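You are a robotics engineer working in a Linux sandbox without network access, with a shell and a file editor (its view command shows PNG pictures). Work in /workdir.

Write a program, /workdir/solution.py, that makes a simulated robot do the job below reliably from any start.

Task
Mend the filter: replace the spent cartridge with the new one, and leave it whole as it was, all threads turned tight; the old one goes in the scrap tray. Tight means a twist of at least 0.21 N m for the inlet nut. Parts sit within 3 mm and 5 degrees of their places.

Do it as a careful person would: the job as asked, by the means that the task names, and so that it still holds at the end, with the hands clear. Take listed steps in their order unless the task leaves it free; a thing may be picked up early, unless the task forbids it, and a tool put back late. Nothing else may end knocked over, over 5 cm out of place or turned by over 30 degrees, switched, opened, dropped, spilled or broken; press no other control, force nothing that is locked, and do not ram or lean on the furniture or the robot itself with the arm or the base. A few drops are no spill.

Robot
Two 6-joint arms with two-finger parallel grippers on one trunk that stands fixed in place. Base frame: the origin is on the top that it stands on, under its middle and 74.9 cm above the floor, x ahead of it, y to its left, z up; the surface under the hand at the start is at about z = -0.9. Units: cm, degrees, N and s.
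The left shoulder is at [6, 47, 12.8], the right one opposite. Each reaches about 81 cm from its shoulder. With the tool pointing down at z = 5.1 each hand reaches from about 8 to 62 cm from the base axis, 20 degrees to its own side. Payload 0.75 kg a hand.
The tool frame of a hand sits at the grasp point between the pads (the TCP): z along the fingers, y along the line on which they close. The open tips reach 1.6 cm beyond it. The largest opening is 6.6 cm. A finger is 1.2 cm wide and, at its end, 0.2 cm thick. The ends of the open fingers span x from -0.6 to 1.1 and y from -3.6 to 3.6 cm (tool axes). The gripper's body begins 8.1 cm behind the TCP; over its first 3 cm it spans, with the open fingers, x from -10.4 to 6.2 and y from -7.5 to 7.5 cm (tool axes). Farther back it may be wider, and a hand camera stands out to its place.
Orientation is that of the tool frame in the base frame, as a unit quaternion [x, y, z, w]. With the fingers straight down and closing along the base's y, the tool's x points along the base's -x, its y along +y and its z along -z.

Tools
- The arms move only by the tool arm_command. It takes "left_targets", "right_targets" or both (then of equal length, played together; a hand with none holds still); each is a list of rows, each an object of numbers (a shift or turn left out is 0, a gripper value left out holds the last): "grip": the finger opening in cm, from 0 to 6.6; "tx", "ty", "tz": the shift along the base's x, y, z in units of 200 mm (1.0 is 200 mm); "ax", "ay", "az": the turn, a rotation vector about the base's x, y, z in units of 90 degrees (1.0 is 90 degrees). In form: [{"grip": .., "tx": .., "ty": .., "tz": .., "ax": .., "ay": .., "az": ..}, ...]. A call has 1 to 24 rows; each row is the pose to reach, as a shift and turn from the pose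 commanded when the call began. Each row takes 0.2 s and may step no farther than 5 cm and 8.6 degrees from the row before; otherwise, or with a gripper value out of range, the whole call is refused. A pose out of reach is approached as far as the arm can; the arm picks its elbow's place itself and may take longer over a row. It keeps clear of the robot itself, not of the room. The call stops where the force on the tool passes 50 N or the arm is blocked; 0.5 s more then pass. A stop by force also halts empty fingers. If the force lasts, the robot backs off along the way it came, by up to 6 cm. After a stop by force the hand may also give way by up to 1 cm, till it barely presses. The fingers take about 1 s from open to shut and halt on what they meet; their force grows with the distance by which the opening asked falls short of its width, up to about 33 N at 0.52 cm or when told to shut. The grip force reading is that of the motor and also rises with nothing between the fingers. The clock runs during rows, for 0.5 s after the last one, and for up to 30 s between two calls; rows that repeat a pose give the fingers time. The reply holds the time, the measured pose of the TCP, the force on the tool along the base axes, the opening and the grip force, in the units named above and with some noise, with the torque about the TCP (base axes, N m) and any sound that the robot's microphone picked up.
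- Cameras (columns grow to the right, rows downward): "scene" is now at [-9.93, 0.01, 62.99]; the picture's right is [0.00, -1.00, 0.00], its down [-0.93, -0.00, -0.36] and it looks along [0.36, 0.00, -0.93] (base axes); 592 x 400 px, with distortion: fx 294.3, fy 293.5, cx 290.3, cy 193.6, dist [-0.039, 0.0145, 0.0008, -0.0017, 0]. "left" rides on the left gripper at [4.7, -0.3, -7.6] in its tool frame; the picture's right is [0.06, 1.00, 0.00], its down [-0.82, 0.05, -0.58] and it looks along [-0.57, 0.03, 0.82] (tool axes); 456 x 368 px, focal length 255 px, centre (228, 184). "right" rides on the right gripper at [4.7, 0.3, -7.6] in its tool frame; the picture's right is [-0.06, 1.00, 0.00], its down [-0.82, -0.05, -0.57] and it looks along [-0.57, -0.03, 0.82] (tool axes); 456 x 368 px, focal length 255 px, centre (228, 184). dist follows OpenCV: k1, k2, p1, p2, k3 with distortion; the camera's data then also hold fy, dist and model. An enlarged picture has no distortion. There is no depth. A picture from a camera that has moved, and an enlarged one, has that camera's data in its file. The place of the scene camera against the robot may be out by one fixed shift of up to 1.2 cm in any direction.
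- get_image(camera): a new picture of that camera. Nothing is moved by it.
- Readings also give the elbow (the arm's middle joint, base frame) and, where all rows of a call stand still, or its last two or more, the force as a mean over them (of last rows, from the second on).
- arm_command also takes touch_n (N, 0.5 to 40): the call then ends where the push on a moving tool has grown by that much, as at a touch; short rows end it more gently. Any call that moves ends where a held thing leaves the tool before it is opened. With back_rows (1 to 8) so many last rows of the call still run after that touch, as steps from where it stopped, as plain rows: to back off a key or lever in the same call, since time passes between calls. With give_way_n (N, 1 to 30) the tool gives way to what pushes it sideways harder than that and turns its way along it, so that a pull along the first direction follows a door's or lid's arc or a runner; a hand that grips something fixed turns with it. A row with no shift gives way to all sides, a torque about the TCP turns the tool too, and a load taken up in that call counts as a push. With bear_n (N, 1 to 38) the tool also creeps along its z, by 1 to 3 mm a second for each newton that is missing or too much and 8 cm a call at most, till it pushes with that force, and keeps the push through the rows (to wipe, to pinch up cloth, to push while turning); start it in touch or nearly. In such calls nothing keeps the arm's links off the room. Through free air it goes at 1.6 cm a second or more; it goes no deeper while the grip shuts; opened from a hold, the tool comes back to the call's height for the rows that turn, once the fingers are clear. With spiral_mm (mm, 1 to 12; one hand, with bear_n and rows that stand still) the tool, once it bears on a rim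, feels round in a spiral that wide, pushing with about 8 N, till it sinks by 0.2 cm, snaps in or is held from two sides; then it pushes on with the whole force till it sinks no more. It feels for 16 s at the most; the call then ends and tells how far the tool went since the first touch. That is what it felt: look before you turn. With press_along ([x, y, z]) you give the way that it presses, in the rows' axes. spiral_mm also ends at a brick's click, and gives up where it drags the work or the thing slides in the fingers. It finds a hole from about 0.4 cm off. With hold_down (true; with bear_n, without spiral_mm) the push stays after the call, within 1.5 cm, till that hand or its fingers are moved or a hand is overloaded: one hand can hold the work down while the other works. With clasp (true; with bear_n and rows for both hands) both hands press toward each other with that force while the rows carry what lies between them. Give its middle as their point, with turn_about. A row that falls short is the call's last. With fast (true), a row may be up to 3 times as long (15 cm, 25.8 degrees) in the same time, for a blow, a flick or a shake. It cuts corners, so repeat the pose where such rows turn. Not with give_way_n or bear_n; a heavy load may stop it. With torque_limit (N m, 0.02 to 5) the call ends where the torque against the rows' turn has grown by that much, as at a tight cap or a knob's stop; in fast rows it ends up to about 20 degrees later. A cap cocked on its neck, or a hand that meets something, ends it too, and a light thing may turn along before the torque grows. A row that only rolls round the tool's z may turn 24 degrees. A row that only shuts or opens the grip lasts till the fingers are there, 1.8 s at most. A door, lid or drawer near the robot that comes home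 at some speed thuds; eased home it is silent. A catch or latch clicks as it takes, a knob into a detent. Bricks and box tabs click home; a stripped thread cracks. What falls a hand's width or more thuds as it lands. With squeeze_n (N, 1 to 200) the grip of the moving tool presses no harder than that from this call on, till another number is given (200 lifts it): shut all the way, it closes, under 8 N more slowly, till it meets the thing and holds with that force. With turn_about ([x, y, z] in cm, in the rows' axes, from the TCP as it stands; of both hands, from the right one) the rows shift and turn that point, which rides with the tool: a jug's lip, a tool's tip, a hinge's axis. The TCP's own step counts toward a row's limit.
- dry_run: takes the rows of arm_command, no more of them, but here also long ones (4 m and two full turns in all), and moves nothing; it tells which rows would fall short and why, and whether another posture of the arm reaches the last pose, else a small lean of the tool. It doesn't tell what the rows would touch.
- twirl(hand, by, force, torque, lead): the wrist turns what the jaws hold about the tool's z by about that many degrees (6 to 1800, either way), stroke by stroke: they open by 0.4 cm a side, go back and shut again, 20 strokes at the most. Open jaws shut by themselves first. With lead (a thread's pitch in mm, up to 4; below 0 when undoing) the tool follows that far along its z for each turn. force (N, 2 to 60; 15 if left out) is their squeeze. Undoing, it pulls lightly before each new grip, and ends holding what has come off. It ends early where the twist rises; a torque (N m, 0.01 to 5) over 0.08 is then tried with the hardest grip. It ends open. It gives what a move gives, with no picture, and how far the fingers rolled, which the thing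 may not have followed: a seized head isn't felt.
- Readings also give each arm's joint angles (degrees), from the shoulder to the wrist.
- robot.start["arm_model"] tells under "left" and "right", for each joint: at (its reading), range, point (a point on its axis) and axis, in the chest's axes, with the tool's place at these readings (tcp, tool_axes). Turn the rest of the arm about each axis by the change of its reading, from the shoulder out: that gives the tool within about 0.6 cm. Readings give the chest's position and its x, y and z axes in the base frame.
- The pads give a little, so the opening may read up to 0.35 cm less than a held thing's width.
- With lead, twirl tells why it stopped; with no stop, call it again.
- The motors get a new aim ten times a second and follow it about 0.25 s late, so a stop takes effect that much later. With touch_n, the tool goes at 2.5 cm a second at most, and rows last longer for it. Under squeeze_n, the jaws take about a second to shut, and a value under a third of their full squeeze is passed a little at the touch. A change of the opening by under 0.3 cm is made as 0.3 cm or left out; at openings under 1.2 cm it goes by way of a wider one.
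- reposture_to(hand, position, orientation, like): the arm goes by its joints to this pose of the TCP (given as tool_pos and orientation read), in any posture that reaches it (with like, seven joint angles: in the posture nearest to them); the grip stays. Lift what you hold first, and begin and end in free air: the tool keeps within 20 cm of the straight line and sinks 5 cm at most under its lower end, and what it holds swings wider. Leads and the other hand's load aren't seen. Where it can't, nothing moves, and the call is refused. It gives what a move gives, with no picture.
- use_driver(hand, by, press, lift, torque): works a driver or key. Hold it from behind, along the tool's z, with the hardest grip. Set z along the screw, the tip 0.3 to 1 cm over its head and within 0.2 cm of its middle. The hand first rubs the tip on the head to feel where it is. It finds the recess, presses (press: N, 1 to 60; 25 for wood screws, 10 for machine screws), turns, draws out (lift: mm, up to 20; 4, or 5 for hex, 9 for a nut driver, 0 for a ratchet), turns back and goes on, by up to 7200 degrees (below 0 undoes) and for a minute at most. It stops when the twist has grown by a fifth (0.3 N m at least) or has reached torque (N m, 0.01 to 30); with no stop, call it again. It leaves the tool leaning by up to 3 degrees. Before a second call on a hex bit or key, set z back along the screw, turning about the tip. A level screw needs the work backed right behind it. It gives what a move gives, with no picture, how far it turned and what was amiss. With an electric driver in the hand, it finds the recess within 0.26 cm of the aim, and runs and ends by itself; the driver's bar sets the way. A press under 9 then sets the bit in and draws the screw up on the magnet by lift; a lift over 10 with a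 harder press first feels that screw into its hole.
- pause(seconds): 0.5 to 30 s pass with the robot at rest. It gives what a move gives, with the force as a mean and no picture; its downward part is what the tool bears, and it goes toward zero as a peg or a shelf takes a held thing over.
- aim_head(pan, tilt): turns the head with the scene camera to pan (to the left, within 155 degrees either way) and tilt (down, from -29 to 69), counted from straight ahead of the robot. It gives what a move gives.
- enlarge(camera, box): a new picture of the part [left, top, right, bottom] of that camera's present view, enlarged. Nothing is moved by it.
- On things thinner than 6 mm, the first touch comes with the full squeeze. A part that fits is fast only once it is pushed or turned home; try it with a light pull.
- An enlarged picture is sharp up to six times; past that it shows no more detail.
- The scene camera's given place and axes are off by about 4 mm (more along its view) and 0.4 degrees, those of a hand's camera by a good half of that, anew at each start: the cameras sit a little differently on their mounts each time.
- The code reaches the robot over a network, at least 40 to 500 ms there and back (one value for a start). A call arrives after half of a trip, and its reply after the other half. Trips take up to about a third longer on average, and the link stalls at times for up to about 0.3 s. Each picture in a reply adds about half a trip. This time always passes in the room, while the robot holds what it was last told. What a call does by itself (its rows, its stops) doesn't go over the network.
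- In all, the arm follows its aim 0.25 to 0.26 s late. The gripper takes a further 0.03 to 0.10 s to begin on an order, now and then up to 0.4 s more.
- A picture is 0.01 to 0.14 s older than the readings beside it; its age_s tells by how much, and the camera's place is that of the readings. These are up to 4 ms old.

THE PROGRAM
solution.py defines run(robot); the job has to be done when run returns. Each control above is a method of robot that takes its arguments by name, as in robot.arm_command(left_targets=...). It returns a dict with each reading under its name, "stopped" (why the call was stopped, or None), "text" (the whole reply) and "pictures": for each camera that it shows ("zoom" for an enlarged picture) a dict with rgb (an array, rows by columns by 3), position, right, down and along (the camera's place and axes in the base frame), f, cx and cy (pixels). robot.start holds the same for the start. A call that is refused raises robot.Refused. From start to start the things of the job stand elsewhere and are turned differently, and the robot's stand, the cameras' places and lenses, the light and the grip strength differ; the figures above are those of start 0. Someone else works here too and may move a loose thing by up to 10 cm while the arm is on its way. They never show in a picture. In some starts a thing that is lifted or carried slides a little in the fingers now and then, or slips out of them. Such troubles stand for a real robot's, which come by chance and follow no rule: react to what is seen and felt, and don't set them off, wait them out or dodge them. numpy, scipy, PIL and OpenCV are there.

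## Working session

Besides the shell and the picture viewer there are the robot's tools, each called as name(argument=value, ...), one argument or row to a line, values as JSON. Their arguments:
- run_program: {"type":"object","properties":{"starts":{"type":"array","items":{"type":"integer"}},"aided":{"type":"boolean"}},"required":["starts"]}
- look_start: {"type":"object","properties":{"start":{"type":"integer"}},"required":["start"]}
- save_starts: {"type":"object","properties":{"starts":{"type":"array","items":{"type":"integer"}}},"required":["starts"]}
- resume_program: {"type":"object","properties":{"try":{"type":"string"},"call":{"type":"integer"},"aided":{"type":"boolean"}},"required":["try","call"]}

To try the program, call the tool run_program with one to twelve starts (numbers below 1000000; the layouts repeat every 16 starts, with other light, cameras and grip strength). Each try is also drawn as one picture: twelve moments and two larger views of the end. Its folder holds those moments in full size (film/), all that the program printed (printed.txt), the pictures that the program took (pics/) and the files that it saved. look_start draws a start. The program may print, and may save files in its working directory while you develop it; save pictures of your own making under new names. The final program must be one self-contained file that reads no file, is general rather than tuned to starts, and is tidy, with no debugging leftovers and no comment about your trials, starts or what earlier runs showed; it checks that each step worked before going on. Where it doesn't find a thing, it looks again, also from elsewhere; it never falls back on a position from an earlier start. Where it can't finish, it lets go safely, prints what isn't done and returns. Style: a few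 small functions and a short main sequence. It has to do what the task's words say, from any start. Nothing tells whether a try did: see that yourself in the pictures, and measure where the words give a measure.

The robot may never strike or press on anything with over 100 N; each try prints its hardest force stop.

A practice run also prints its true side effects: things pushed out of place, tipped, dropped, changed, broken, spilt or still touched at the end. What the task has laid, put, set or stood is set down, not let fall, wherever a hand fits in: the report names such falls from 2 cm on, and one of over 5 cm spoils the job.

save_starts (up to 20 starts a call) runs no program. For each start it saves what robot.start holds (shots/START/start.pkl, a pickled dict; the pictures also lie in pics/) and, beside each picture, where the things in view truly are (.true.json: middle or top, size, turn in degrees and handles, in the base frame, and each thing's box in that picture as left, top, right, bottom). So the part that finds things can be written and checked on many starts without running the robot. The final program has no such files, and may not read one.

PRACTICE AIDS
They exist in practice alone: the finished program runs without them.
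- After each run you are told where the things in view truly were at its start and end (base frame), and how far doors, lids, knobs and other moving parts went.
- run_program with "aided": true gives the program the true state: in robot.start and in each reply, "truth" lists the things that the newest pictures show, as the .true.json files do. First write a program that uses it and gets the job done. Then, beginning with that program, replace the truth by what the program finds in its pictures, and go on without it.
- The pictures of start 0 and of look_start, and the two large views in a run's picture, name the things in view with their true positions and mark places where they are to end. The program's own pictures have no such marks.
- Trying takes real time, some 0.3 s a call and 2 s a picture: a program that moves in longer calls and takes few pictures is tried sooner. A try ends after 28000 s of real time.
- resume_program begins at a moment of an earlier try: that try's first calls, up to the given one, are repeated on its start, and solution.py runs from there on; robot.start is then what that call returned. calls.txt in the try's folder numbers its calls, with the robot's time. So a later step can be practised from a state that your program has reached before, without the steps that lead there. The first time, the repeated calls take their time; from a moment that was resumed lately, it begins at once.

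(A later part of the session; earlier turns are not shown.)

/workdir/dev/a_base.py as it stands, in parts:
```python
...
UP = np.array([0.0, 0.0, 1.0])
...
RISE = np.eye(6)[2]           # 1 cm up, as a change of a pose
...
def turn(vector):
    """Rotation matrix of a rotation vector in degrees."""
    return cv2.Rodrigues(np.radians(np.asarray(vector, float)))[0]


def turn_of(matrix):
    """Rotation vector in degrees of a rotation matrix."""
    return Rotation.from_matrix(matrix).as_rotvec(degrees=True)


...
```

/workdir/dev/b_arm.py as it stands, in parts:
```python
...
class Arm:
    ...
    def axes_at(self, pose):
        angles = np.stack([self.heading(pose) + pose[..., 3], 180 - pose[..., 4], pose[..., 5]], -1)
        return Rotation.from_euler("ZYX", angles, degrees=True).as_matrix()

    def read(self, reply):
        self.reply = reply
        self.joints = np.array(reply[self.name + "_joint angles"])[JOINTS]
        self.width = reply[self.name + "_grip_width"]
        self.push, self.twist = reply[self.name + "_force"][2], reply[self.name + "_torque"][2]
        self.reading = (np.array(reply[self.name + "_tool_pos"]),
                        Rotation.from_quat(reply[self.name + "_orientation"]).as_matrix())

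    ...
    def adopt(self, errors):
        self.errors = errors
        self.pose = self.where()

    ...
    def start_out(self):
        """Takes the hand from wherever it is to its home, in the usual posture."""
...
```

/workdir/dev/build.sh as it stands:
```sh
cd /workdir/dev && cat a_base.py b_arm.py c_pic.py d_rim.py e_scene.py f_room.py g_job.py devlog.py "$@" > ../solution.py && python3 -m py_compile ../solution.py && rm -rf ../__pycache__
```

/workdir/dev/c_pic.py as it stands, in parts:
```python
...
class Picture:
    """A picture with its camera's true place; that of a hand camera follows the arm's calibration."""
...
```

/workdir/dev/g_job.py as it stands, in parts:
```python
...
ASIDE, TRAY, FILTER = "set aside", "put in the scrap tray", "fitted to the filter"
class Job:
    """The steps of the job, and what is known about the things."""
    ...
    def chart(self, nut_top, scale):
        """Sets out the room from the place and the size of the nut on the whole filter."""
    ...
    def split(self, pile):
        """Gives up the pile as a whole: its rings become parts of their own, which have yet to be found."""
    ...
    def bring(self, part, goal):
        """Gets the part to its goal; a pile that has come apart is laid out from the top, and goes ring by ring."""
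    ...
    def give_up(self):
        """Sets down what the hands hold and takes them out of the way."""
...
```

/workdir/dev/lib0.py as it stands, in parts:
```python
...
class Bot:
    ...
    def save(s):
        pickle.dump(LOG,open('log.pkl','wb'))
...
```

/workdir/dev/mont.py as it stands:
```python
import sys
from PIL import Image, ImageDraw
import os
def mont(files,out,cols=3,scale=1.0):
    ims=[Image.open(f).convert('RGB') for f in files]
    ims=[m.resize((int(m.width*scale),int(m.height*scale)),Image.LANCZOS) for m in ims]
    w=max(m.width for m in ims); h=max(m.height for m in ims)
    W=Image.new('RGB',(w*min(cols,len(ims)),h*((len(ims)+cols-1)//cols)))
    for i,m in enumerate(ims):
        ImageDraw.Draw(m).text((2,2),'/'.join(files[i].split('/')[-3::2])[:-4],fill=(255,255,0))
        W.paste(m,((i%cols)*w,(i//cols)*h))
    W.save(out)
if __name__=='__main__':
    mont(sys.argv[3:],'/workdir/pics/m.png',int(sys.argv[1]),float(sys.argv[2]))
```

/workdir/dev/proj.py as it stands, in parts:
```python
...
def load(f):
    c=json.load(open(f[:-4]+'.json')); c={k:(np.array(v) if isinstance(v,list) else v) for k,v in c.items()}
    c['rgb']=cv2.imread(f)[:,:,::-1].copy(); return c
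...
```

```bash
cd /workdir && sed -n 112,142p runs/093_start8003/calls.txt; ls runs/093_start8003/pics/*.png | tail -62 | head -36 | tr '\n' ' '; python3 dev/mont.py 4 0.7 runs/093_start8003/pics/{214,216,242,246}_zoom.png; sh dev/build.sh && echo built; cat dev/devlog.py
```

```text
112 220.9 s arm_command
113 225.8 s arm_command
114 227.1 s arm_command
115 228.3 s arm_command
116 229.2 s arm_command
117 231.3 s arm_command
118 234.8 s arm_command
119 235.0 s enlarge
120 236.4 s arm_command
121 237.7 s arm_command
122 242.7 s arm_command
123 243.9 s arm_command
124 245.2 s arm_command
125 246.5 s arm_command
126 247.7 s arm_command
127 250.0 s arm_command
128 250.2 s enlarge
129 251.7 s arm_command
130 254.4 s arm_command
131 256.1 s arm_command
132 257.4 s arm_command
133 262.9 s arm_command
134 265.5 s arm_command
135 266.7 s aim_head
136 266.9 s get_image
137 267.1 s enlarge
138 267.5 s enlarge
139 268.1 s enlarge
140 268.5 s enlarge
141 268.8 s enlarge
142 269.2 s enlarge
runs/093_start8003/pics/047_zoom.png runs/093_start8003/pics/050_zoom.png runs/093_start8003/pics/054_scene.png runs/093_start8003/pics/056_scene.png runs/093_start8003/pics/057_zoom.png runs/093_start8003/pics/061_zoom.png runs/093_start8003/pics/078_zoom.png runs/093_start8003/pics/096_zoom.png runs/093_start8003/pics/109_zoom.png runs/093_start8003/pics/121_zoom.png runs/093_start8003/pics/135_zoom.png runs/093_start8003/pics/146_zoom.png runs/093_start8003/pics/156_zoom.png runs/093_start8003/pics/166_scene.png runs/093_start8003/pics/167_zoom.png runs/093_start8003/pics/168_zoom.png runs/093_start8003/pics/169_zoom.png runs/093_start8003/pics/170_zoom.png runs/093_start8003/pics/171_zoom.png runs/093_start8003/pics/172_zoom.png runs/093_start8003/pics/174_scene.png runs/093_start8003/pics/175_zoom.png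 runs/093_start8003/pics/176_zoom.png runs/093_start8003/pics/177_zoom.png runs/093_start8003/pics/178_zoom.png runs/093_start8003/pics/179_zoom.png runs/093_start8003/pics/181_scene.png runs/093_start8003/pics/183_zoom.png runs/093_start8003/pics/185_zoom.png runs/093_start8003/pics/189_zoom.png runs/093_start8003/pics/196_scene.png runs/093_start8003/pics/197_zoom.png runs/093_start8003/pics/198_zoom.png runs/093_start8003/pics/199_zoom.png runs/093_start8003/pics/200_zoom.png runs/093_start8003/pics/201_zoom.png built


import pickle, time, traceback
np.set_printoptions(precision=2, suppress=True, linewidth=200)
NOTES=[]; SPY=None
def note(*a):
    line=f"[{len(SPY.log) if SPY else 0}] "+' '.join(f"{x:.2f}" if isinstance(x,(float,np.floating)) else str(x) for x in a)
    NOTES.append(line)
class Spy:
    def __init__(s,robot):
        s._r=robot; s.start=robot.start; s.Refused=robot.Refused; s.log=[]; s.truth={}
        for t in robot.start.get('truth',[]): s.truth[t['name']]=t
    def __getattr__(s,name):
        f=getattr(s._r,name)
        def g(**kw):
            r=f(**kw)
            for t in r.get('truth',[]): s.truth[t['name']]=t
            s.log.append((name,kw,{k:(v if k!='pictures' else {c:{a:b for a,b in p.items() if a!='rgb'} for c,p in v.items()}) for k,v in r.items()}))
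            if r.get('stopped'): note('STOPPED',r['stopped'])
            if 'heard' in r.get('text',''): note('SOUND',[l for l in r['text'].split('\n') if 'heard' in l])
            return r
        return g
FITS=[]
_fit=fit_rims
def fit_rims(picture,rims,top,reach,depth,tilt=0,axis=UP,ignore=(),tint=None):
    out=_fit(picture,rims,top,reach,depth,tilt,axis,ignore,tint)
    FITS.append(dict(call=getattr(picture,'call',None),place=picture.place,axes=picture.axes,rims=rims,top=top,axis=axis,args=(reach,depth,tilt),tint=tint,out=out,given=picture.given[0]-picture.shift,f=picture.focal[0],c=picture.centre))
    return out
_pinit=Picture.__init__
def _init(self,data,arm=None,shift=0):
    _pinit(self,data,arm,shift); self.call=len(SPY.log) if SPY else 0
Picture.__init__=_init
JOB=[]
_jinit=Job.__init__
def _ji(self,robot):
    _jinit(self,robot); JOB.append(self)
Job.__init__=_ji
_run=run
def run(robot):
    global SPY
    NOTES.clear(); FITS.clear(); JOB.clear()
    SPY=Spy(robot); t=time.process_time()
    try: _run(SPY)
    except Exception:
        note(traceback.format_exc()); print(traceback.format_exc().strip().split('\n')[-1][-200:])
    finally:
        note('cpu',time.process_time()-t)
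        open('notes.txt','w').write('\n'.join(NOTES)+'\n')
        pickle.dump(({k:v for k,v in SPY.start.items() if k!='pictures'},SPY.log),open('log.pkl','wb'))
        pickle.dump(FITS,open('fits.pkl','wb'))
```

View /workdir/pics/m.png

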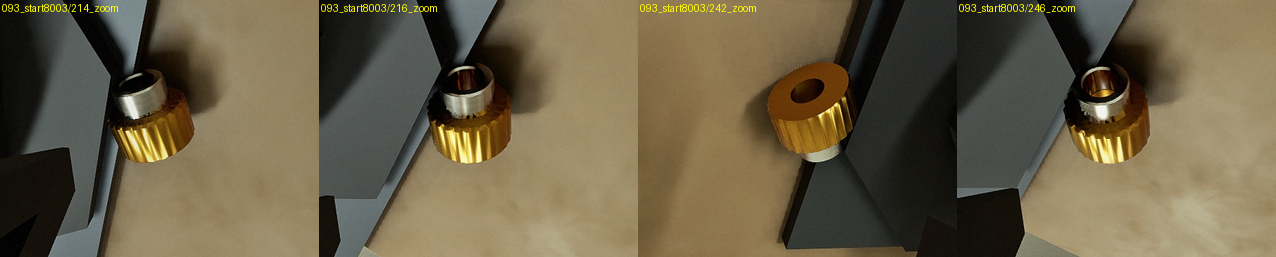

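run_program(
  starts=[8003],
  aided=true,
)

```text
start 8003: the program ran to its end; ended at 993 s after 570 calls; force stops 0; side effects: none; picture: runs/094_start8003/film.png
truly, at the start (base frame, cm): new cartridge middle [16.7, -8.2, 1.0], turned 142.0 degrees; filter housing middle [14.4, 8.7, 7.7], turned -99.0 degrees; inlet nut middle [14.4, 8.7, 13.5], turned 56.0 degrees; scrap top [5.8, -25.4, -0.5], turned -99.0 degrees; leaflet middle [44.2, 17.0, 11.6], turned -104.0 degrees; scrap tray middle [5.8, -25.4, 0.8], turned -99.0 degrees
truly, at the end (base frame, cm): filter housing middle [14.4, 8.7, 7.7], turned -100.0 degrees; inlet nut middle [14.4, 8.7, 13.4], turned 110.0 degrees; spent cartridge middle [6.2, -25.0, 1.3], turned -46.0 degrees; scrap top [5.8, -25.3, -0.5], turned -99.0 degrees; leaflet middle [44.2, 17.0, 11.6], turned -104.0 degrees; scrap tray middle [5.8, -25.3, 0.8], turned -99.0 degrees
The filter is mended.
```

```bash
cd /workdir && cat dev/mkres.py | cut -c1-260; grep -n "chart\|calibrate\|plan " runs/094_start8003/notes.txt | head -8 | cut -c1-260; cat dev/x_drop.py | cut -c1-240; sed -n 1,90p dev/c_pic.py
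```

```text
"""python3 mkres.py RUN CALL STEP : writes x_resume.py, which takes the job up at that call with the part of STEP in the worker's hand"""
import sys,re,pickle,glob,json,base64,io,zlib,numpy as np
from PIL import Image
run,call,step=sys.argv[1],int(sys.argv[2]),int(sys.argv[3]); d='/workdir/runs/'+run
start,log=pickle.load(open(d+'/log.pkl','rb'))
notes='\n'.join(l for l in open(d+'/notes.txt').read().split('\n') if l[:1]=='[' and int(l[1:l.index(']')])<=call)
V=lambda s:[float(x) for x in s.split()]
cal={a:V(b) for a,b in re.findall(r'calibrate (\w+) \[(.*?)\]',notes)}
worker=re.findall(r'calibrate (\w+) ',notes)[0]
shift,table=re.findall(r'chart [\d.]+ \[(.*?)\] (-?[\d.]+)',notes)[-1]
tops={a:V(b) for a,b,q in re.findall(r'look ([a-z ]+) \[(.*?)\] \[.*?\] ([\d.]+)',notes) if float(q)>.7}
n=sum(1 for a,k,r in log[:call] if a=='get_image' and k['camera']=='scene')
S=[f for f in sorted(glob.glob(d+'/pics/*_scene.png')) if '/000_' not in f]
def P(f):
    j=json.load(open(f[:-4]+'.json')); b=io.BytesIO(); Image.open(f).convert('RGB').save(b,'JPEG',quality=93); j['jpg']=base64.b64encode(b.getvalue()).decode(); return j
D=dict(model=start['arm_model'],cal=cal,worker=worker,shift=V(shift),table=float(table),tops=tops,first=P(S[1]),before=P(S[n-1]),step=step)
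open('x_resume.py','w').write('''
import base64, json
D=json.loads(%r)
def _run(robot):
    def P(j): return dict(j,rgb=cv2.imdecode(np.frombuffer(base64.b64decode(j['jpg']),np.uint8),1)[...,::-1])
    pics={c:robot.get_image(camera=c)['pictures'][c] for c in ('left','right')}
    robot.start=dict(robot.pause(seconds=0.5),arm_model=D['model'],pictures=pics)
    job=Job(robot); job.shift=np.array(D['shift'])
    for arm in job.arms:
        if arm.name in D['cal']: arm.adopt(np.array(D['cal'][arm.name][:12])); arm.calibrated=True
        if arm.name==D['worker']: job.worker=arm
    arm=job.worker; top=np.array(D['cal'][arm.name][12:15])
    job.scene=lambda: Picture(P(D['first']),shift=job.shift)
    job.chart(top,(top[2]-D['table'])/15.35); del job.scene
    for part in job.room.parts:
        if part.name in D['tops']: part.top=np.array(D['tops'][part.name])
    steps=[(job.nut, ASIDE), (job.housing, ASIDE), (job.pile, ASIDE), (job.spent, TRAY), (job.new, FILTER),
             (job.pile, FILTER), (job.housing, FILTER), (job.nut, FILTER), (job.spent, TRAY)][D['step']:]
    part=arm.load=steps[0][0]; part.origin,part.top=part.top,None; arm.held=np.array([0,0,-part.depth]),-UP
    try:
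        if arm.width>2*part.radius-1: job.release(arm,part)
    except Missed as e: note('MISSED',e)
    survey=job.survey
    def once():
        del job.survey; raise Missed('resumed')
    job.survey=once
    try:
        job.bring(*steps[0],Picture(P(D['before']),shift=job.shift))
        for s in steps[1:]: job.bring(*s)
        print('done')
    except Trouble as t: print('Stopped',t); job.give_up()
'''%json.dumps(D))
2:[9] chart 1.03 [0. 0. 0.] -0.50 [  5.5  -23.53  -0.1 ]
30:[38] calibrate left [ 0.67  0.27  0.2  -1.33 -1.53  2.82 -0.11  0.2   0.17 -0.2   0.05  0.03 14.67  8.75 14.63  1.02] 
32:[41] chart 1.02 [ 0.34 -1.07  0.42] -0.99 [  6.09 -24.96  -0.59]
35:[44] plan inlet nut [1.65] left [14.67  8.75 14.18  0.    0.    0.  ] [20.   24.    1.02  0.    0.    0.  ] True
78:[140] plan housing [1.66] left [14.67  8.75 10.38  0.    0.    0.  ] [ 8.   24.    6.36  0.    0.    0.  ] True
92:[164] plan pile of rings [2.25] left [14.67  8.75  9.62  0.    0.    0.  ] [ 0.   16.    1.17  0.    0.    0.  ] True
109:[192] plan spent cartridge [11.38   inf  9.33  1.98] right [14.67  8.75  6.55  0.   12.    0.  ] [  6.09 -24.96   2.12  45.    12.     0.  ] True
137:[219] calibrate right [-1.18 -0.23  0.09  2.42  0.9  -0.13  0.2  -0.06 -0.08  0.08  0.31  0.17 14.51  8.83  7.26  1.01] 

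# experiment: carried parts leave the fingers at random
_ga=Spy.__getattr__
def _ga2(s,name):
    g=_ga(s,name)
    if name!='arm_command': return g
    def h(**kw):
        job=JOB[0]
        if not hasattr(job,'chaos'):
            job.chaos=np.random.default_rng(int(s.start['pictures']['scene']['rgb'].sum())); job.drops=0
        key=[k for k in kw if 'targets' in k][0]; rows=kw[key]
        arm=[a for a in job.arms if key.startswith(a.name)][0]
        if arm.load and arm.load is not job.pile and len(rows)>5 and job.drops<3 and job.chaos.random()<0.009*len(rows):
            k=int(job.chaos.integers(1,len(rows)-1)); job.drops+=1
            rows=[dict(r) for r in rows[:k+3]]; rows[k]['grip']=min(6.6,arm.width+0.7)
            r=g(**{key:rows}); r=g(**{key:[{'grip':0.0}]})
            note('DROP',arm.load.name,r[arm.name+'_tool_pos']); print('drop',arm.load.name,end='; ')
            return dict(r,stopped='the held thing left')
        return g(**kw)
    return h
Spy.__getattr__=_ga2
# ---------------------------------------------------------------- pictures

EVEN = np.array([0.75487767, 0.56984029, 0.41421356,      # strides that fill a box evenly
                 0.30277564, 0.14005494, 0.61803399])


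class Picture:
    """A picture with its camera's true place; that of a hand camera follows the arm's calibration."""

    def __init__(self, data, arm=None, shift=0):
        self.rgb = data["rgb"].astype(np.float32)
        self.size = np.array(self.rgb.shape[1::-1])
        self.focal = np.array([data["f"], data.get("fy", data["f"])])
        self.centre = np.array([data["cx"], data["cy"]]) - 0.5
        self.dist = np.array(data.get("dist", np.zeros(5)), float)
        axes = np.column_stack([data["right"], data["down"], data["along"]])
        self.place, self.axes = self.given = np.array(data["position"]) + shift, Rotation.from_matrix(axes).as_matrix()
        self.arm, self.shift = arm, shift
        if arm:
            self.joints = arm.joints
            self.calibrate(arm.errors)

    def calibrate(self, errors):
        place, R = self.arm.correct(self.joints, *self.given, errors[:6])
        self.place, self.axes = place + R @ errors[6:9], R @ turn(errors[9:12])

    def pixels(self, points):
        local = (points - self.place) @ self.axes
        flat = np.clip(local[..., :2] / np.maximum(local[..., 2:], 1e-3), -2, 2)
        if self.dist.any():
            x, y = flat[..., 0], flat[..., 1]
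            k1, k2, p1, p2, k3 = self.dist
            r2 = x * x + y * y
            radial = 1 + r2 * (k1 + r2 * (k2 + r2 * k3))
            flat = np.stack([x * radial + 2 * p1 * x * y + p2 * (r2 + 2 * x * x),
                             y * radial + 2 * p2 * x * y + p1 * (r2 + 2 * y * y)], -1)
        return flat * self.focal + self.centre

    def points(self, pixels, height):
        """Where these pixels' rays meet the level plane at this height."""
        flat = (np.reshape(pixels, (-1, 1, 2)) - self.centre) / self.focal
        flat = cv2.undistortPoints(flat, np.eye(3), self.dist)[:, 0]
        rays = np.column_stack([flat, np.ones(len(flat))]) @ self.axes.T
        return self.place + rays * (height - self.place[2]) / np.minimum(rays[:, 2:], -1e-3)

    def level(self, point, height):
        """Where the line of sight to the point meets the level plane at this height."""
        return self.place + (point - self.place) * (height - self.place[2]) / (point[2] - self.place[2])

    def sample(self, image, points):
        """The values of an image of this size where the points show; 0 outside."""
        pixels = self.pixels(points).astype(np.float32)
        values = cv2.remap(image, pixels.reshape(len(pixels), -1, 2), None, cv2.INTER_LINEAR)
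        return values.reshape(pixels.shape[:-1] + image.shape[2:])

    def enlarge(self, robot, points, radius):
        """A new picture from the same camera, enlarged on balls round the points."""
        pixels, radii = self.pixels(points), self.focal * radius / norm(points - self.place)[:, None]
        low, high = (pixels - radii).min(0), (pixels + radii).max(0)
        half = self.size / 2 * min(1, ((high - low) / self.size).max())
        middle = np.clip((low + high) / 2, half, self.size - half)
        box = np.r_[middle - half, middle + half].round(1).tolist()
        reply = robot.enlarge(camera=self.arm.name if self.arm else "scene", box=box)
        return Picture(reply["pictures"]["zoom"], self.arm, self.shift)


def search(score, first, steps, rounds=13):
    """Best of a score over the box from -1 to 1 in each dimension, by breeding random draws."""
    random = np.random.default_rng(0)
    draws = (np.arange(first)[:, None] * EVEN[:len(steps)] + 0.5) % 1 * 2 - 1
    for number in range(rounds):
        scores = np.concatenate([score(some, number) for some in np.array_split(draws, len(draws) // 2000 + 1)])
        shrink = 0.8 ** number
        best = np.argsort(-scores)[:int(60 * shrink) + 4]
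        winner, draws = draws[best[0]], np.resize(draws[best], (300, len(steps)))
        draws[len(best):] += random.normal(size=draws[len(best):].shape) * np.minimum(steps, 0.5) * shrink
        draws = np.clip(draws, -1, 1)
    return winner, scores[best[0]]


def peaks(image, count):
    """Pixels of the highest local maxima."""
    rows, columns = np.nonzero((image == ndimage.maximum_filter(image, 21)) & (image > 0))
    order = np.argsort(-image[rows, columns])[:count]
    return np.column_stack([columns, rows])[order]
```

```bash
cd /workdir && cat dev/d_rim.py dev/e_scene.py
```

```text
def edge_field(picture):
    """Edge strength, evened out over the picture, times the cosine and sine of twice its direction."""
    smooth = cv2.GaussianBlur(np.sqrt(picture.rgb + 4), (0, 0), 0.8)
    slope = (cv2.Scharr(smooth, -1, 1, 0) + 1j * cv2.Scharr(smooth, -1, 0, 1)) / 32
    power = (np.abs(slope) ** 2).sum(-1)
    field = (slope ** 2).sum(-1) / np.sqrt((power + 0.01) * (cv2.GaussianBlur(power, (0, 0), 4) + 0.02))
    return np.dstack([field.real, field.imag]).astype(np.float32)


def tinted(rgb, tint):
    """A mask of the pixels in and next to this range of hue, saturation and value."""
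    return cv2.dilate(cv2.inRange(cv2.cvtColor(rgb, cv2.COLOR_RGB2HSV), *tint), None).astype(np.float32) / 255


def rim_scores(picture, field, mask, rims, tops, axes, count):
    """How well the edges follow these circles, for each top centre and axis; low circles count where they show.

    The band between the first two circles has to lie in the mask, if there is one.
    """
    angles = np.linspace(0, 2 * np.pi, count, endpoint=False)[:, None]
    u, v = across(axes)
    outward = u[:, None] * np.cos(angles) + v[:, None] * np.sin(angles)
    points = (tops[:, None, None] + rims[:, 0, None, None] * outward[:, None]
              + rims[:, 1, None, None] * axes[:, None, None])
    pixels = picture.pixels(points).astype(np.float32)
    along = (np.roll(pixels, 1, 2) - np.roll(pixels, -1, 2)) @ [1, 1j]
    seen = cv2.remap(field, pixels.reshape(len(tops), -1, 2), None, cv2.INTER_LINEAR).reshape(pixels.shape) @ [1, -1j]
    fit = -np.real(seen * along ** 2) / (np.abs(along) ** 2 + 1e-9)
    facing = ((picture.place - points.mean(0)) * outward[0]).sum(-1) > 0
    share = 1 if mask is None else picture.sample(mask, points[:, :2].mean(1)).mean(-1)
    return share * fit[:, facing | (rims[:, 1:] > -1)].mean(-1)


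def fit_rims(picture, rims, top, reach, depth, tilt=0, axis=UP, ignore=(), tint=None):
    """Top centre, axis and score of a round part, sought within a reach sideways, a depth and a tilt."""
    distance = norm(top - picture.place)
    view = (top - picture.place) / distance
    shifts = np.vstack([np.array(across(view if tilt else UP)) * reach, view * depth])
    tilts = np.array(across(axis)) * np.radians(tilt)
    field, per_cm = edge_field(picture), picture.focal[0] / distance
    for point in ignore:
        cv2.circle(field, picture.pixels(point).astype(int).tolist(), int(2.4 * per_cm), (0, 0), -1)
    fields = [cv2.GaussianBlur(field, (0, 0), blur * per_cm) for blur in (0.05, 0.02)] + [field]
    mask = tint and tinted(picture.rgb * (1 if axis[2] > 0.7 else 3.5), tint)      # a face on edge is in shadow

    def frames(draws):
        axes = axis + draws[:, 3:] @ tilts
        return top + draws[:, :3] @ shifts, axes / norm(axes)[:, None]

    def score(draws, number):
        tops, axes = frames(draws)
        open_face = np.minimum(-2.5 * axes @ view, 1)     # circles seen edge-on would match any straight edge
        edges, count = fields[min(number // 3, 2)], 32 if number < 6 else 72
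        return open_face * rim_scores(picture, edges, mask, rims, tops, axes, count)

    steps = np.array([0.05, 0.05, 0.025 * distance, 3, 3]) / np.maximum([reach, reach, depth, tilt, tilt], 1e-3)
    best, quality = search(score, int(np.clip(900 * reach ** 2, 1500, 40000)), steps)
    tops, axes = frames(best[None])
    return tops[0], axes[0], quality


def fit_fallen(picture, part, foot, step, ignore):
    """Top centre, axis and score of a part near this place on the table or up to a step over it, however it lies."""
    ways = [turn(yaw * UP) @ turn([0, dip, 0])[:, 0] for yaw in range(0, 360, 20) for dip in (0, 28, 58)]
    ends = [(foot + part.height * UP, UP, rims) for rims in (part.rims, part.base)]
    ends += [(foot + part.radius * UP + sign * part.height / 2 * way, sign * way, rims)
             for way in ways for sign, rims in ((1, part.rims), (-1, part.base))]
    fits = [(*fit_rims(picture, rims, end + step / 2 * UP, 2.8, 0.6 + step / 2, 0, axis, ignore, part.tint), rims)
            for end, axis, rims in ends if axis @ (picture.place - end) > 0.35 * norm(picture.place - end)]
    fits = [(*fit_rims(picture, rims, end, 0.5, 0.8, 15, axis, ignore, part.tint), rims)
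            for end, axis, _, rims in sorted(fits, key=lambda fit: -fit[2])[:4]]
    end, axis, quality, rims = max(fits, key=lambda fit: fit[2])
    return (end, axis, quality) if rims is part.rims else (end - part.height * axis, -axis, quality)


# ---------------------------------------------------------------- the scene camera

def yellowness(rgb):
    """How much more yellow each pixel is than its surroundings."""
    red, green, blue = cv2.GaussianBlur(rgb, (0, 0), 0.7).transpose(2, 0, 1)
    yellow = cv2.morphologyEx((np.minimum(red, green) - blue) / (red + 30), cv2.MORPH_TOPHAT, np.ones((11, 11)))
    return yellow * np.clip((green - blue) / (green + 10) - 0.3, 0, 0.35)


def blueness(rgb):
    red, green, blue = cv2.GaussianBlur(rgb, (0, 0), 1.5).transpose(2, 0, 1)
    return np.clip((blue - np.maximum(red, 0.8 * green)) / (blue + 30) - 0.2, 0, 0.2)


def find_leaflet(scene, table):
    """Middle of the leaflet's bottom edge, the way into it and half its width."""
    light = np.log(scene.rgb[..., 2] + 20)
    paper = cv2.morphologyEx(light, cv2.MORPH_CLOSE, np.ones((7, 7)))
    ink = np.minimum(cv2.blur(1.0 * ((paper - light > 0.15) & (paper > np.percentile(paper, 65))), (15, 15)), 0.1)
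    middle = scene.points(peaks(cv2.GaussianBlur(ink, (0, 0), 40, borderType=cv2.BORDER_CONSTANT), 1), table + 12)[0]

    def edges(draws):
        yaw = np.arctan2(middle[1], middle[0]) + 0.9 * draws[:, 0]
        into = np.column_stack([np.cos(yaw), np.sin(yaw), 0 * yaw])
        foot = middle - 12 * UP + into * (10 * draws[:, 1:2] - 5) + np.cross(UP, into) * 12 * draws[:, 2:3]
        return foot, into, 21 + 2 * draws[:, 3]

    outline = np.array([(u, 0, 0, 0.7) for u in np.linspace(-1, 1, 40)]      # places on the page and ways into it
                       + [(u, v, -u, 0) for u in (-1, 1) for v in np.linspace(0.1, 0.6, 10)])
    inside = np.mgrid[-0.8:0.8:6j, 0.1:0.5:3j].reshape(2, -1).T

    def score(draws, _):
        foot, into, half = edges(draws)
        page = np.stack([np.cross(UP, into), 0.65 * into + 1.26 * UP], 1) * half[:, None, None]
        shades = np.array([scene.sample(paper, foot[:, None] + (outline[:, :2] + step * outline[:, 2:]) @ page)
                           for step in (0.025, 0.07, 0.14, -0.025, -0.07, -0.14)])
        contrast = np.clip(shades[:3] - shades[3:], -0.05, 0.25).mean((0, 2))
        return contrast + scene.sample(ink, foot[:, None] + inside @ page).mean(1)

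    return [value[0] for value in edges(search(score, 4000, [0.05, 0.1, 0.15, 0.3])[0][None])]


def find_tray(picture, table):
    """Middle of the tray's floor, its axes and half its width; None if it does not show whole."""
    red, green, blue = cv2.GaussianBlur(picture.rgb, (0, 0), 0.7).transpose(2, 0, 1)
    labels, count = ndimage.label((red > 2.1 * green + 8) & (red > 1.8 * blue))
    if not count:
        return None
    pixels = np.argwhere(labels == 1 + np.argmax(np.bincount(labels.ravel())[1:]))[:, ::-1]
    middle, size, angle = cv2.minAreaRect(picture.points(pixels, table + 3)[:, :2].astype(np.float32))
    return (np.r_[middle, table + 0.4], turn(UP * angle), max(size) / 2) if min(size) > 10.5 else None


def newcomers(before, scene, height, rod):
    """Places at this height where something shows beside the rod that was not there before, the largest first."""
    old, new = (np.sqrt(cv2.GaussianBlur(picture.rgb, (0, 0), 0.8) + 4) for picture in (before, scene))
    near = np.ones((3, 3))
    change = norm(np.maximum(np.maximum(new - cv2.dilate(old, near), cv2.erode(old, near) - new), 0))
    sharp = norm(cv2.morphologyEx(new, cv2.MORPH_GRADIENT, near))
    ends = scene.pixels(np.array([rod + UP, rod - 9 * UP])).astype(int).tolist()
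    cv2.line(change, *ends, 0, int(5.5 * scene.focal[0] / norm(rod - scene.place)))
    blobs = ndimage.binary_closing((change > 1) & (sharp > 2), iterations=4)
    _, _, sizes, pixels = cv2.connectedComponentsWithStats(blobs.astype(np.uint8))
    places = scene.points(pixels, height)
    return [places[i] for i in np.argsort(-sizes[:, 4]) if i and sizes[i, 4] > 30 and norm(places[i]) < 55]


def bare_table(scene, table):
    """Places on the table, 2 cm apart, and how far it is bare round each; what is off its colour counts half."""
    line = np.arange(-40, 40, 0.5)
    cells = np.stack(np.meshgrid(line, line, [table], indexing="ij"), -1)[:, :, 0]
    light = np.log(scene.sample(cv2.GaussianBlur(scene.rgb, (0, 0), 2), cells) + 15)
    tint = light - 0.85 * light.mean(-1, keepdims=True)
    slope = norm(np.concatenate(np.gradient(tint, axis=(0, 1)), -1))
    middle = (np.abs(cells[..., 0] - 5) < 9) & (np.abs(cells[..., 1]) < 33)
    unlike = norm(tint - np.median(tint[middle], 0))
    plain = (slope < 0.012 + np.percentile(slope[middle], 20)) & (unlike < 0.2)
    labels, _ = ndimage.label(ndimage.binary_opening(plain, iterations=2))
    bare = np.isin(labels, labels[middle & (labels > 0)])
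    likely, sure = (ndimage.distance_transform_edt(mask)[::4, ::4] * 0.5 for mask in (bare, bare & (unlike < 0.1)))
    return cells[::4, ::4][likely > 2.4], (np.minimum(likely, 8) + sure)[likely > 2.4] / 2
```

```bash
cd /workdir/dev && cat > mkres2.py <<'E'
"""python3 mkres2.py DEVRUN : writes x_resume.py, which takes the job up with the nut lost and the hands at home"""
import sys,re,pickle,glob,json,base64,io,numpy as np
from PIL import Image
d='/workdir/runs/'+sys.argv[1]
start,log=pickle.load(open(d+'/log.pkl','rb'))
notes=open(d+'/notes.txt').read()
V=lambda s:[float(x) for x in s.split()]
worker,cal=re.findall(r'calibrate (\w+) \[(.*?)\]',notes)[0]
shift,table=re.findall(r'chart [\d.]+ \[(.*?)\] (-?[\d.]+)',notes)[-1]
S=[f for f in sorted(glob.glob(d+'/pics/*_scene.png')) if '/000_' not in f]
def P(f):
    j=json.load(open(f[:-4]+'.json')); b=io.BytesIO(); Image.open(f).convert('RGB').save(b,'JPEG',quality=95); j['jpg']=base64.b64encode(b.getvalue()).decode(); return j
D=dict(model=start['arm_model'],cal=V(cal),worker=worker,shift=V(shift),table=float(table),first=P(S[1]),before=P(S[3]))
open('x_resume.py','w').write('''
import base64, json
D=json.loads(%r)
def _run(robot):
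    def P(j): return dict(j,rgb=cv2.imdecode(np.frombuffer(base64.b64decode(j['jpg']),np.uint8),1)[...,::-1])
    pics={c:robot.get_image(camera=c)['pictures'][c] for c in ('left','right')}
    robot.start=dict(robot.pause(seconds=0.5),arm_model=D['model'],pictures=pics)
    job=Job(robot); job.shift=np.array(D['shift'])
    for arm in job.arms:
        if arm.name==D['worker']: arm.adopt(np.array(D['cal'][:12])); arm.calibrated=True; job.worker=arm
    top=np.array(D['cal'][12:15])
    job.scene=lambda: Picture(P(D['first']),shift=job.shift)
    job.chart(top,(top[2]-D['table'])/15.35); del job.scene
    job.nut.origin,job.nut.top,job.nut.before=job.nut.top,None,Picture(P(D['before']),shift=job.shift)
    try:
        job.bring(job.nut,ASIDE)
        print('done')
    except Trouble as t: print('Stopped',t); job.give_up()
'''%json.dumps(D))
E
python3 mkres2.py 094_start8003 && cd .. && sh dev/build.sh x_resume.py && echo built
```

```text
built
```

resume_program(
  try="093_start8003",
  call=134,
  aided=true,
)

```text
start 8003: the program ran to its end; ended at 427 s after 129 calls; force stops 0; side effects: none; picture: runs/095_start8003/film.png
truly, at the start (base frame, cm): new cartridge middle [16.7, -8.2, 1.0], turned 142.0 degrees; filter housing middle [14.4, 8.7, 7.7], turned -99.0 degrees; inlet nut middle [14.4, 8.7, 13.5], turned 56.0 degrees; scrap top [5.8, -25.4, -0.5], turned -99.0 degrees; leaflet middle [44.2, 17.0, 11.6], turned -104.0 degrees; scrap tray middle [5.8, -25.4, 0.8], turned -99.0 degrees
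truly, at the end (base frame, cm): new cartridge middle [16.7, -8.2, 1.0], turned 142.0 degrees; filter housing middle [14.4, 8.6, 7.7], turned -99.0 degrees; inlet nut middle [9.1, 35.3, 0.6], turned 123.0 degrees; scrap top [5.8, -25.4, -0.5], turned -99.0 degrees; leaflet middle [44.2, 17.0, 11.6], turned -104.0 degrees; scrap tray middle [5.8, -25.4, 0.8], turned -99.0 degrees
Stopped the inlet nut is nowhere to be seen
```

```bash
cd /workdir && grep -v "spot" runs/095_start8003/notes.txt | cut -c1-220 | head -90; python3 - <<'E'
import pickle
s,log=pickle.load(open('/workdir/runs/095_start8003/log.pkl','rb'))
n=0
for i,(a,k,r) in enumerate(log):
    if r.get('stopped') or 'reach' in r.get('text',''):
        print(i,r['text'][:900]); print('--'); n+=1
        if n>2: break
E
```

```text
[3] chart 1.02 [ 0.34 -1.07  0.42] -0.99 [  6.13 -24.97  -0.59]
[11] LOCATED new cartridge [17.01 -7.97  2.62]
[20] views 41 -0.45
[20] route [-1.33 -1.04 -3.14] [ 6.76  3.59 12.25] 2.19 2.19 2.19
[22] fallen inlet nut [ 9.47 34.78  0.54] [10.46 36.08  0.54] [0.85 0.53 0.  ] 0.91
[22] route [-3.74 -6.46 -1.88] [ 6.58 -3.95 -1.58] 2.19 -4.94 2.19
[25] fallen inlet nut [ 9.47 34.78  0.54] [10.6  36.14  0.37] [ 0.84  0.54 -0.01] 0.94
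[25] plan turn inlet nut 53.24 1 left [  9.74  34.99   1.48  16.11 -25.     0.  ] [ 20.    24.     1.62  60.   -25.     0.  ] 2.46
[25] route [ 0.2  -1.75 -0.59] [-3.73 -6.07  2.41] 1.47 -0.12 1.47
[26] MISSED the left hand did not get there (out of reach)
[28] route [ 7.48 -0.6   6.2 ] [-2.91 -2.27 -4.  ] 2.06 2.00 2.06
[46] views 22 -1.04
[46] route [-2.51 -2.35 -4.  ] [ 6.95  0.65 10.13] 2.18 1.83 2.18
[49] fallen inlet nut [ 9.46 34.76  0.54] [ 8.28 35.63 -0.25] [-0.5  0.7 -0.5] 0.57
[51] fallen inlet nut [ 9.46 34.76  0.54] [10.52 36.05  0.62] [ 0.85  0.53 -0.  ] 0.99
[53] fallen inlet nut [ 9.46 34.76  0.54] [10.47 36.08  0.58] [ 0.85  0.53 -0.01] 0.94
[53] plan turn inlet nut 98.79 1 left [  9.59  34.93   1.67  15.81 -25.     0.  ] [ 20.    24.     1.62  60.   -25.     0.  ] 2.46
[53] route [ 0.55 -5.38  1.94] [ 6.45 -5.86  4.8 ] 0.98 -0.51 0.98
[55] MISSED the left hand did not get there (out of reach)
[57] route [ 9.44 -0.35  7.94] [-2.26 -3.06 -4.  ] 1.81 1.81 1.81
[75] views 9 -1.90
[96] views 99 2.13
[96] route [-1.83 -1.32 -1.69] [6.17 2.74 5.02] 3.04 2.45 3.04
[103] route [-4.06 -7.49  0.81] [ 4.97 -3.22  3.73] 3.04 -2.61 2.86
[111] route [13.53 -8.92 -4.  ] [  1.53 -14.    -3.6 ] 3.24 -11.65 2.79
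[119] route [ 0.91 -7.59 -1.15] [ 9.3  -5.44 -1.5 ] 2.83 -5.25 2.83
[127] route [3.97 1.95 3.55] [-3.27 -2.54 -2.57] 2.83 2.40 2.83
[129] views 0 -25.84
[129] cpu 35.90
25 time: 304.3
left_tool_pos: [8.84, 34.29, 7.48]
left_orientation: [0.5, 0.838, 0.098, -0.198]
left_force: [2.4, -8.3, 0.0]
left_torque: [0.15, 0.1, 0.03]
left_grip_width: 6.55
left_gripper_force: 0.1
left_joint angles: [69.4, -16.6, 0.0, 142.9, 5.3, 78.8, 5.5]
left_elbow: [5.0, 49.7, 43.28]
left hand out of reach, approached as far as the arm can: row 22 (row 22: the arm would meet the robot's body; short by 0.8 cm and 3.0 degrees)
right_tool_pos: [26.93, -41.98, 33.03]
right_orientation: [-0.117, 0.993, 0.001, -0.003]
right_force: [-0.4, -1.8, -0.7]
right_torque: [0.08, -0.14, 0.05]
right_grip_width: 6.61
right_gripper_force: 0.1
right_joint angles: [13.4, -23.6, 0.0, 93.5, 0.1, 110.5, 0.0]
right_elbow: [-0.39, -48.51, 42.72]
left joints allow a turn about the tool's z of: [30.0, 0.0]
chest position: [-0.01, 0.01, 12.78]
chest axes: [[1.0, 0.0, 0.0], [0.0, 1.0, 0.0], [0.0, 0.0, 1.0]]
hea
--
54 time: 349.9
left_tool_pos: [10.24, 34.49, 7.82]
left_orientation: [0.471, 0.858, 0.086, -0.188]
left_force: [4.2, -7.1, -0.5]
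left_torque: [0.17, 0.11, -0.01]
left_grip_width: 6.55
left_gripper_force: 0.1
left_joint angles: [64.4, -18.0, 0.0, 142.7, 4.6, 78.8, 5.0]
left_elbow: [4.4, 50.19, 43.18]
left hand out of reach, approached as far as the arm can: row 3 (row 3: the arm would meet the robot's body; short by 0.9 cm and 2.0 degrees)
right_tool_pos: [26.93, -41.98, 33.03]
right_orientation: [-0.117, 0.993, 0.001, -0.003]
right_force: [-0.1, -0.4, -1.9]
right_torque: [0.06, -0.12, 0.04]
right_grip_width: 6.61
right_gripper_force: 0.1
right_joint angles: [13.4, -23.6, 0.0, 93.5, 0.1, 110.5, 0.0]
right_elbow: [-0.39, -48.51, 42.72]
left joints allow a turn about the tool's z of: [40.0, 0.0]
chest position: [-0.01, 0.01, 12.78]
chest axes: [[1.0, 0.0, 0.0], [0.0, 1.0, 0.0], [0.0, 0.0, 1.0]
--
```

```bash
cd /workdir/dev && cat > x_probe.py <<'E'

def _run(robot):
    job=Job(robot); out=[]
    for arm in job.arms: arm.start_out()
    rnd=np.random.default_rng(int(robot.start['pictures']['scene']['rgb'].sum()))
    for i in range(500):
        arm=job.arms[i%2]; side=np.sign(arm.shoulder[1])
        r=rnd.uniform(11,19); h=-side*rnd.uniform(0,140)
        d=turn(h*UP)[:,0]
        pose=np.r_[arm.shoulder[:2]+r*d[:2],rnd.uniform(1,12),rnd.uniform(-150,150),rnd.uniform(-45,50),0]
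        outer=pose+np.r_[14*d,0,0,0]+8*RISE
        rows=[]
        for p in (outer,pose):
            step=np.r_[(p[:3]-arm.aim[0])/20,turn_of(arm.axes_at(p)@arm.aim[1].T)/90]
            rows.append(dict(zip(("tx","ty","tz","ax","ay","az"),step.tolist())))
        try: t=robot.dry_run(**{arm.name+'_targets':rows})['text']
        except robot.Refused as e: t='REFUSED '+str(e)
        out.append((arm.name,pose,t))
    pickle.dump(out,open('probe.pkl','wb'))
E
cd .. && sh dev/build.sh x_probe.py && echo ok
```

```text
ok
```

run_program(
  starts=[480,481,482,483],
  aided=true,
)

```text
start 480: the program ran to its end; ended at 70 s after 504 calls; force stops 0; side effects: none; picture: runs/096_start480/film.png
truly, at the start (base frame, cm): new cartridge middle [9.6, -3.0, 0.9], turned 155.0 degrees; filter housing middle [9.9, 11.0, 7.5], turned -100.0 degrees; inlet nut middle [9.9, 11.0, 13.3], turned -94.0 degrees; scrap top [1.1, -23.0, -0.5], turned -100.0 degrees; leaflet middle [32.3, -2.2, 13.2], turned -84.0 degrees
truly, at the end (base frame, cm): new cartridge middle [9.6, -3.0, 0.9], turned 155.0 degrees; filter housing middle [9.9, 11.0, 7.5], turned -100.0 degrees; inlet nut middle [9.9, 11.0, 13.3], turned -94.0 degrees; scrap top [1.1, -23.0, -0.5], turned -100.0 degrees

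start 481: the program ran to its end; ended at 144 s after 504 calls; force stops 0; side effects: none; picture: runs/096_start481/film.png
truly, at the start (base frame, cm): new cartridge middle [8.6, -9.6, 1.2], turned -152.0 degrees; filter housing middle [17.4, 9.0, 7.8], turned -94.0 degrees; inlet nut middle [17.4, 9.0, 13.7], turned 126.0 degrees; scrap top [12.1, -25.8, -0.2], turned -94.0 degrees; leaflet middle [44.8, 6.5, 13.4], turned -114.0 degrees; scrap tray middle [12.1, -25.8, 1.1], turned -94.0 degrees
truly, at the end (base frame, cm): new cartridge middle [8.6, -9.6, 1.2], turned -152.0 degrees; filter housing middle [17.4, 9.0, 7.8], turned -94.0 degrees; inlet nut middle [17.4, 9.0, 13.7], turned 126.0 degrees; scrap top [12.1, -25.8, -0.2], turned -94.0 degrees; scrap tray middle [12.1, -25.8, 1.1], turned -94.0 degrees

start 482: the program ran to its end; ended at 94 s after 505 calls; force stops 0; side effects: none; picture: runs/096_start482/film.png
truly, at the start (base frame, cm): new cartridge middle [9.3, -7.4, 1.3], turned -179.0 degrees; filter housing middle [12.4, 10.3, 8.2], turned -90.0 degrees; inlet nut middle [12.4, 10.3, 14.2], turned -90.0 degrees; scrap top [9.2, -24.6, -0.2], turned -90.0 degrees; leaflet middle [33.6, 14.0, 13.4], turned -75.0 degrees; scrap tray middle [9.2, -24.6, 1.2], turned -90.0 degrees
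truly, at the end (base frame, cm): new cartridge middle [9.3, -7.4, 1.3], turned -179.0 degrees; filter housing middle [12.4, 10.3, 8.2], turned -90.0 degrees; inlet nut middle [12.4, 10.3, 14.2], turned -90.0 degrees; scrap top [9.2, -24.6, -0.2], turned -90.0 degrees; leaflet middle [33.6, 14.0, 13.4], turned -75.0 degrees; scrap tray middle [9.2, -24.6, 1.2], turned -90.0 degrees

start 483: the program ran to its end; ended at 118 s after 504 calls; force stops 0; side effects: none; picture: runs/096_start483/film.png
truly, at the start (base frame, cm): new cartridge middle [16.7, -8.2, 1.0], turned 142.0 degrees; filter housing middle [14.4, 8.7, 7.7], turned -99.0 degrees; inlet nut middle [14.4, 8.7, 13.5], turned 56.0 degrees; scrap top [5.8, -25.4, -0.5], turned -99.0 degrees; leaflet middle [44.2, 17.0, 11.6], turned -104.0 degrees; scrap tray middle [5.8, -25.4, 0.8], turned -99.0 degrees
truly, at the end (base frame, cm): new cartridge middle [16.7, -8.2, 1.0], turned 142.0 degrees; filter housing middle [14.4, 8.7, 7.7], turned -99.0 degrees; inlet nut middle [14.4, 8.7, 13.5], turned 56.0 degrees; scrap top [5.8, -25.4, -0.5], turned -99.0 degrees; leaflet middle [44.2, 17.0, 11.6], turned -104.0 degrees; scrap tray middle [5.8, -25.4, 0.8], turned -99.0 degrees
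```

```bash
cd /workdir && cp dev/final_v6.py solution.py && python3 - <<'E'
import pickle,glob,re,collections,numpy as np
D=sum([pickle.load(open(f,'rb')) for f in sorted(glob.glob('runs/096_*/probe.pkl'))],[])
print(len(D))
C=collections.Counter(re.sub(r'-?[\d.]+(?=[ ,\]])(?<!row \d)','#',t)[:330] for _,_,t in D)
for k,v in C.most_common(14): print(v,k.replace('\n',' | '))
E
ls runs/093_start8003/pics/16[6-9]*
```

```text
2000
822 every row is in reach
317 left hand would fall short: row 2 (row 2: the arm would meet the robot's body; short by # cm and # degrees; no clear posture reaches the last pose from here)
276 right hand would fall short: row 2 (row 2: the arm would meet the robot's body; short by # cm and # degrees; no clear posture reaches the last pose from here)
180 right hand would fall short: row 2 (row 2: the arm would meet the robot's body; short by # cm and # degrees; no clear posture reaches the last pose from here; it does with the tool turned by [#, #, #] degrees about the base axes)
169 left hand would fall short: row 2 (row 2: the arm would meet the robot's body; short by # cm and # degrees; no clear posture reaches the last pose from here; it does with the tool turned by [#, #, #] degrees about the base axes)
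52 right hand would fall short: row 1, # (row 1: joint # at its end (# is at the shoulder); short by # cm and # degrees; no clear posture reaches the last pose from here)
47 left hand would fall short: row 1, # (row 1: joint # at its end (# is at the shoulder); short by # cm and # degrees; another posture of the arm reaches the last pose)
45 right hand would fall short: row 1, # (row 1: joint # at its end (# is at the shoulder); short by # cm and # degrees; another posture of the arm reaches the last pose)
31 left hand would fall short: row 1, # (row 1: joint # at its end (# is at the shoulder); short by # cm and # degrees; no clear posture reaches the last pose from here)
30 right hand would fall short: row 1, # (row 1: joint # at its end (# is at the shoulder); short by # cm and # degrees; no clear posture reaches the last pose from here; it does with the tool turned by [#, #, #] degrees about the base axes)
26 left hand would fall short: row 1, # (row 1: joint # at its end (# is at the shoulder); short by # cm and # degrees; no clear posture reaches the last pose from here; it does with the tool turned by [#, #, #] degrees about the base axes)
3 left hand would fall short: row 2 (row 2: joint # at its end (# is at the shoulder); short by # cm and # degrees; no clear posture reaches the last pose from here; it does with the tool turned by [#, #, #] degrees about the base axes)
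1 right hand would fall short: row 1 (row 1: the arm would meet the robot's body; short by # cm and # degrees; another posture of the arm reaches the last pose)
1 left hand would fall short: row 1 (row 1: the arm would meet the robot's body; short by # cm and # degrees; another posture of the arm reaches the last pose)
runs/093_start8003/pics/166_scene.json
runs/093_start8003/pics/166_scene.png
runs/093_start8003/pics/167_zoom.json
runs/093_start8003/pics/167_zoom.png
runs/093_start8003/pics/168_zoom.json
runs/093_start8003/pics/168_zoom.png
runs/093_start8003/pics/169_zoom.json
runs/093_start8003/pics/169_zoom.png
```

```bash
cd /workdir && ls runs/095_start8003/pics/*left.png; python3 dev/mont.py 3 0.9 $(ls runs/095_start8003/pics/*left.png | tail -4) runs/093_start8003/pics/166_scene.png runs/093_start8003/pics/189_zoom.png
```

```text
runs/095_start8003/pics/166_left.png
runs/095_start8003/pics/267_left.png
runs/095_start8003/pics/275_left.png
runs/095_start8003/pics/284_left.png
runs/095_start8003/pics/292_left.png
```

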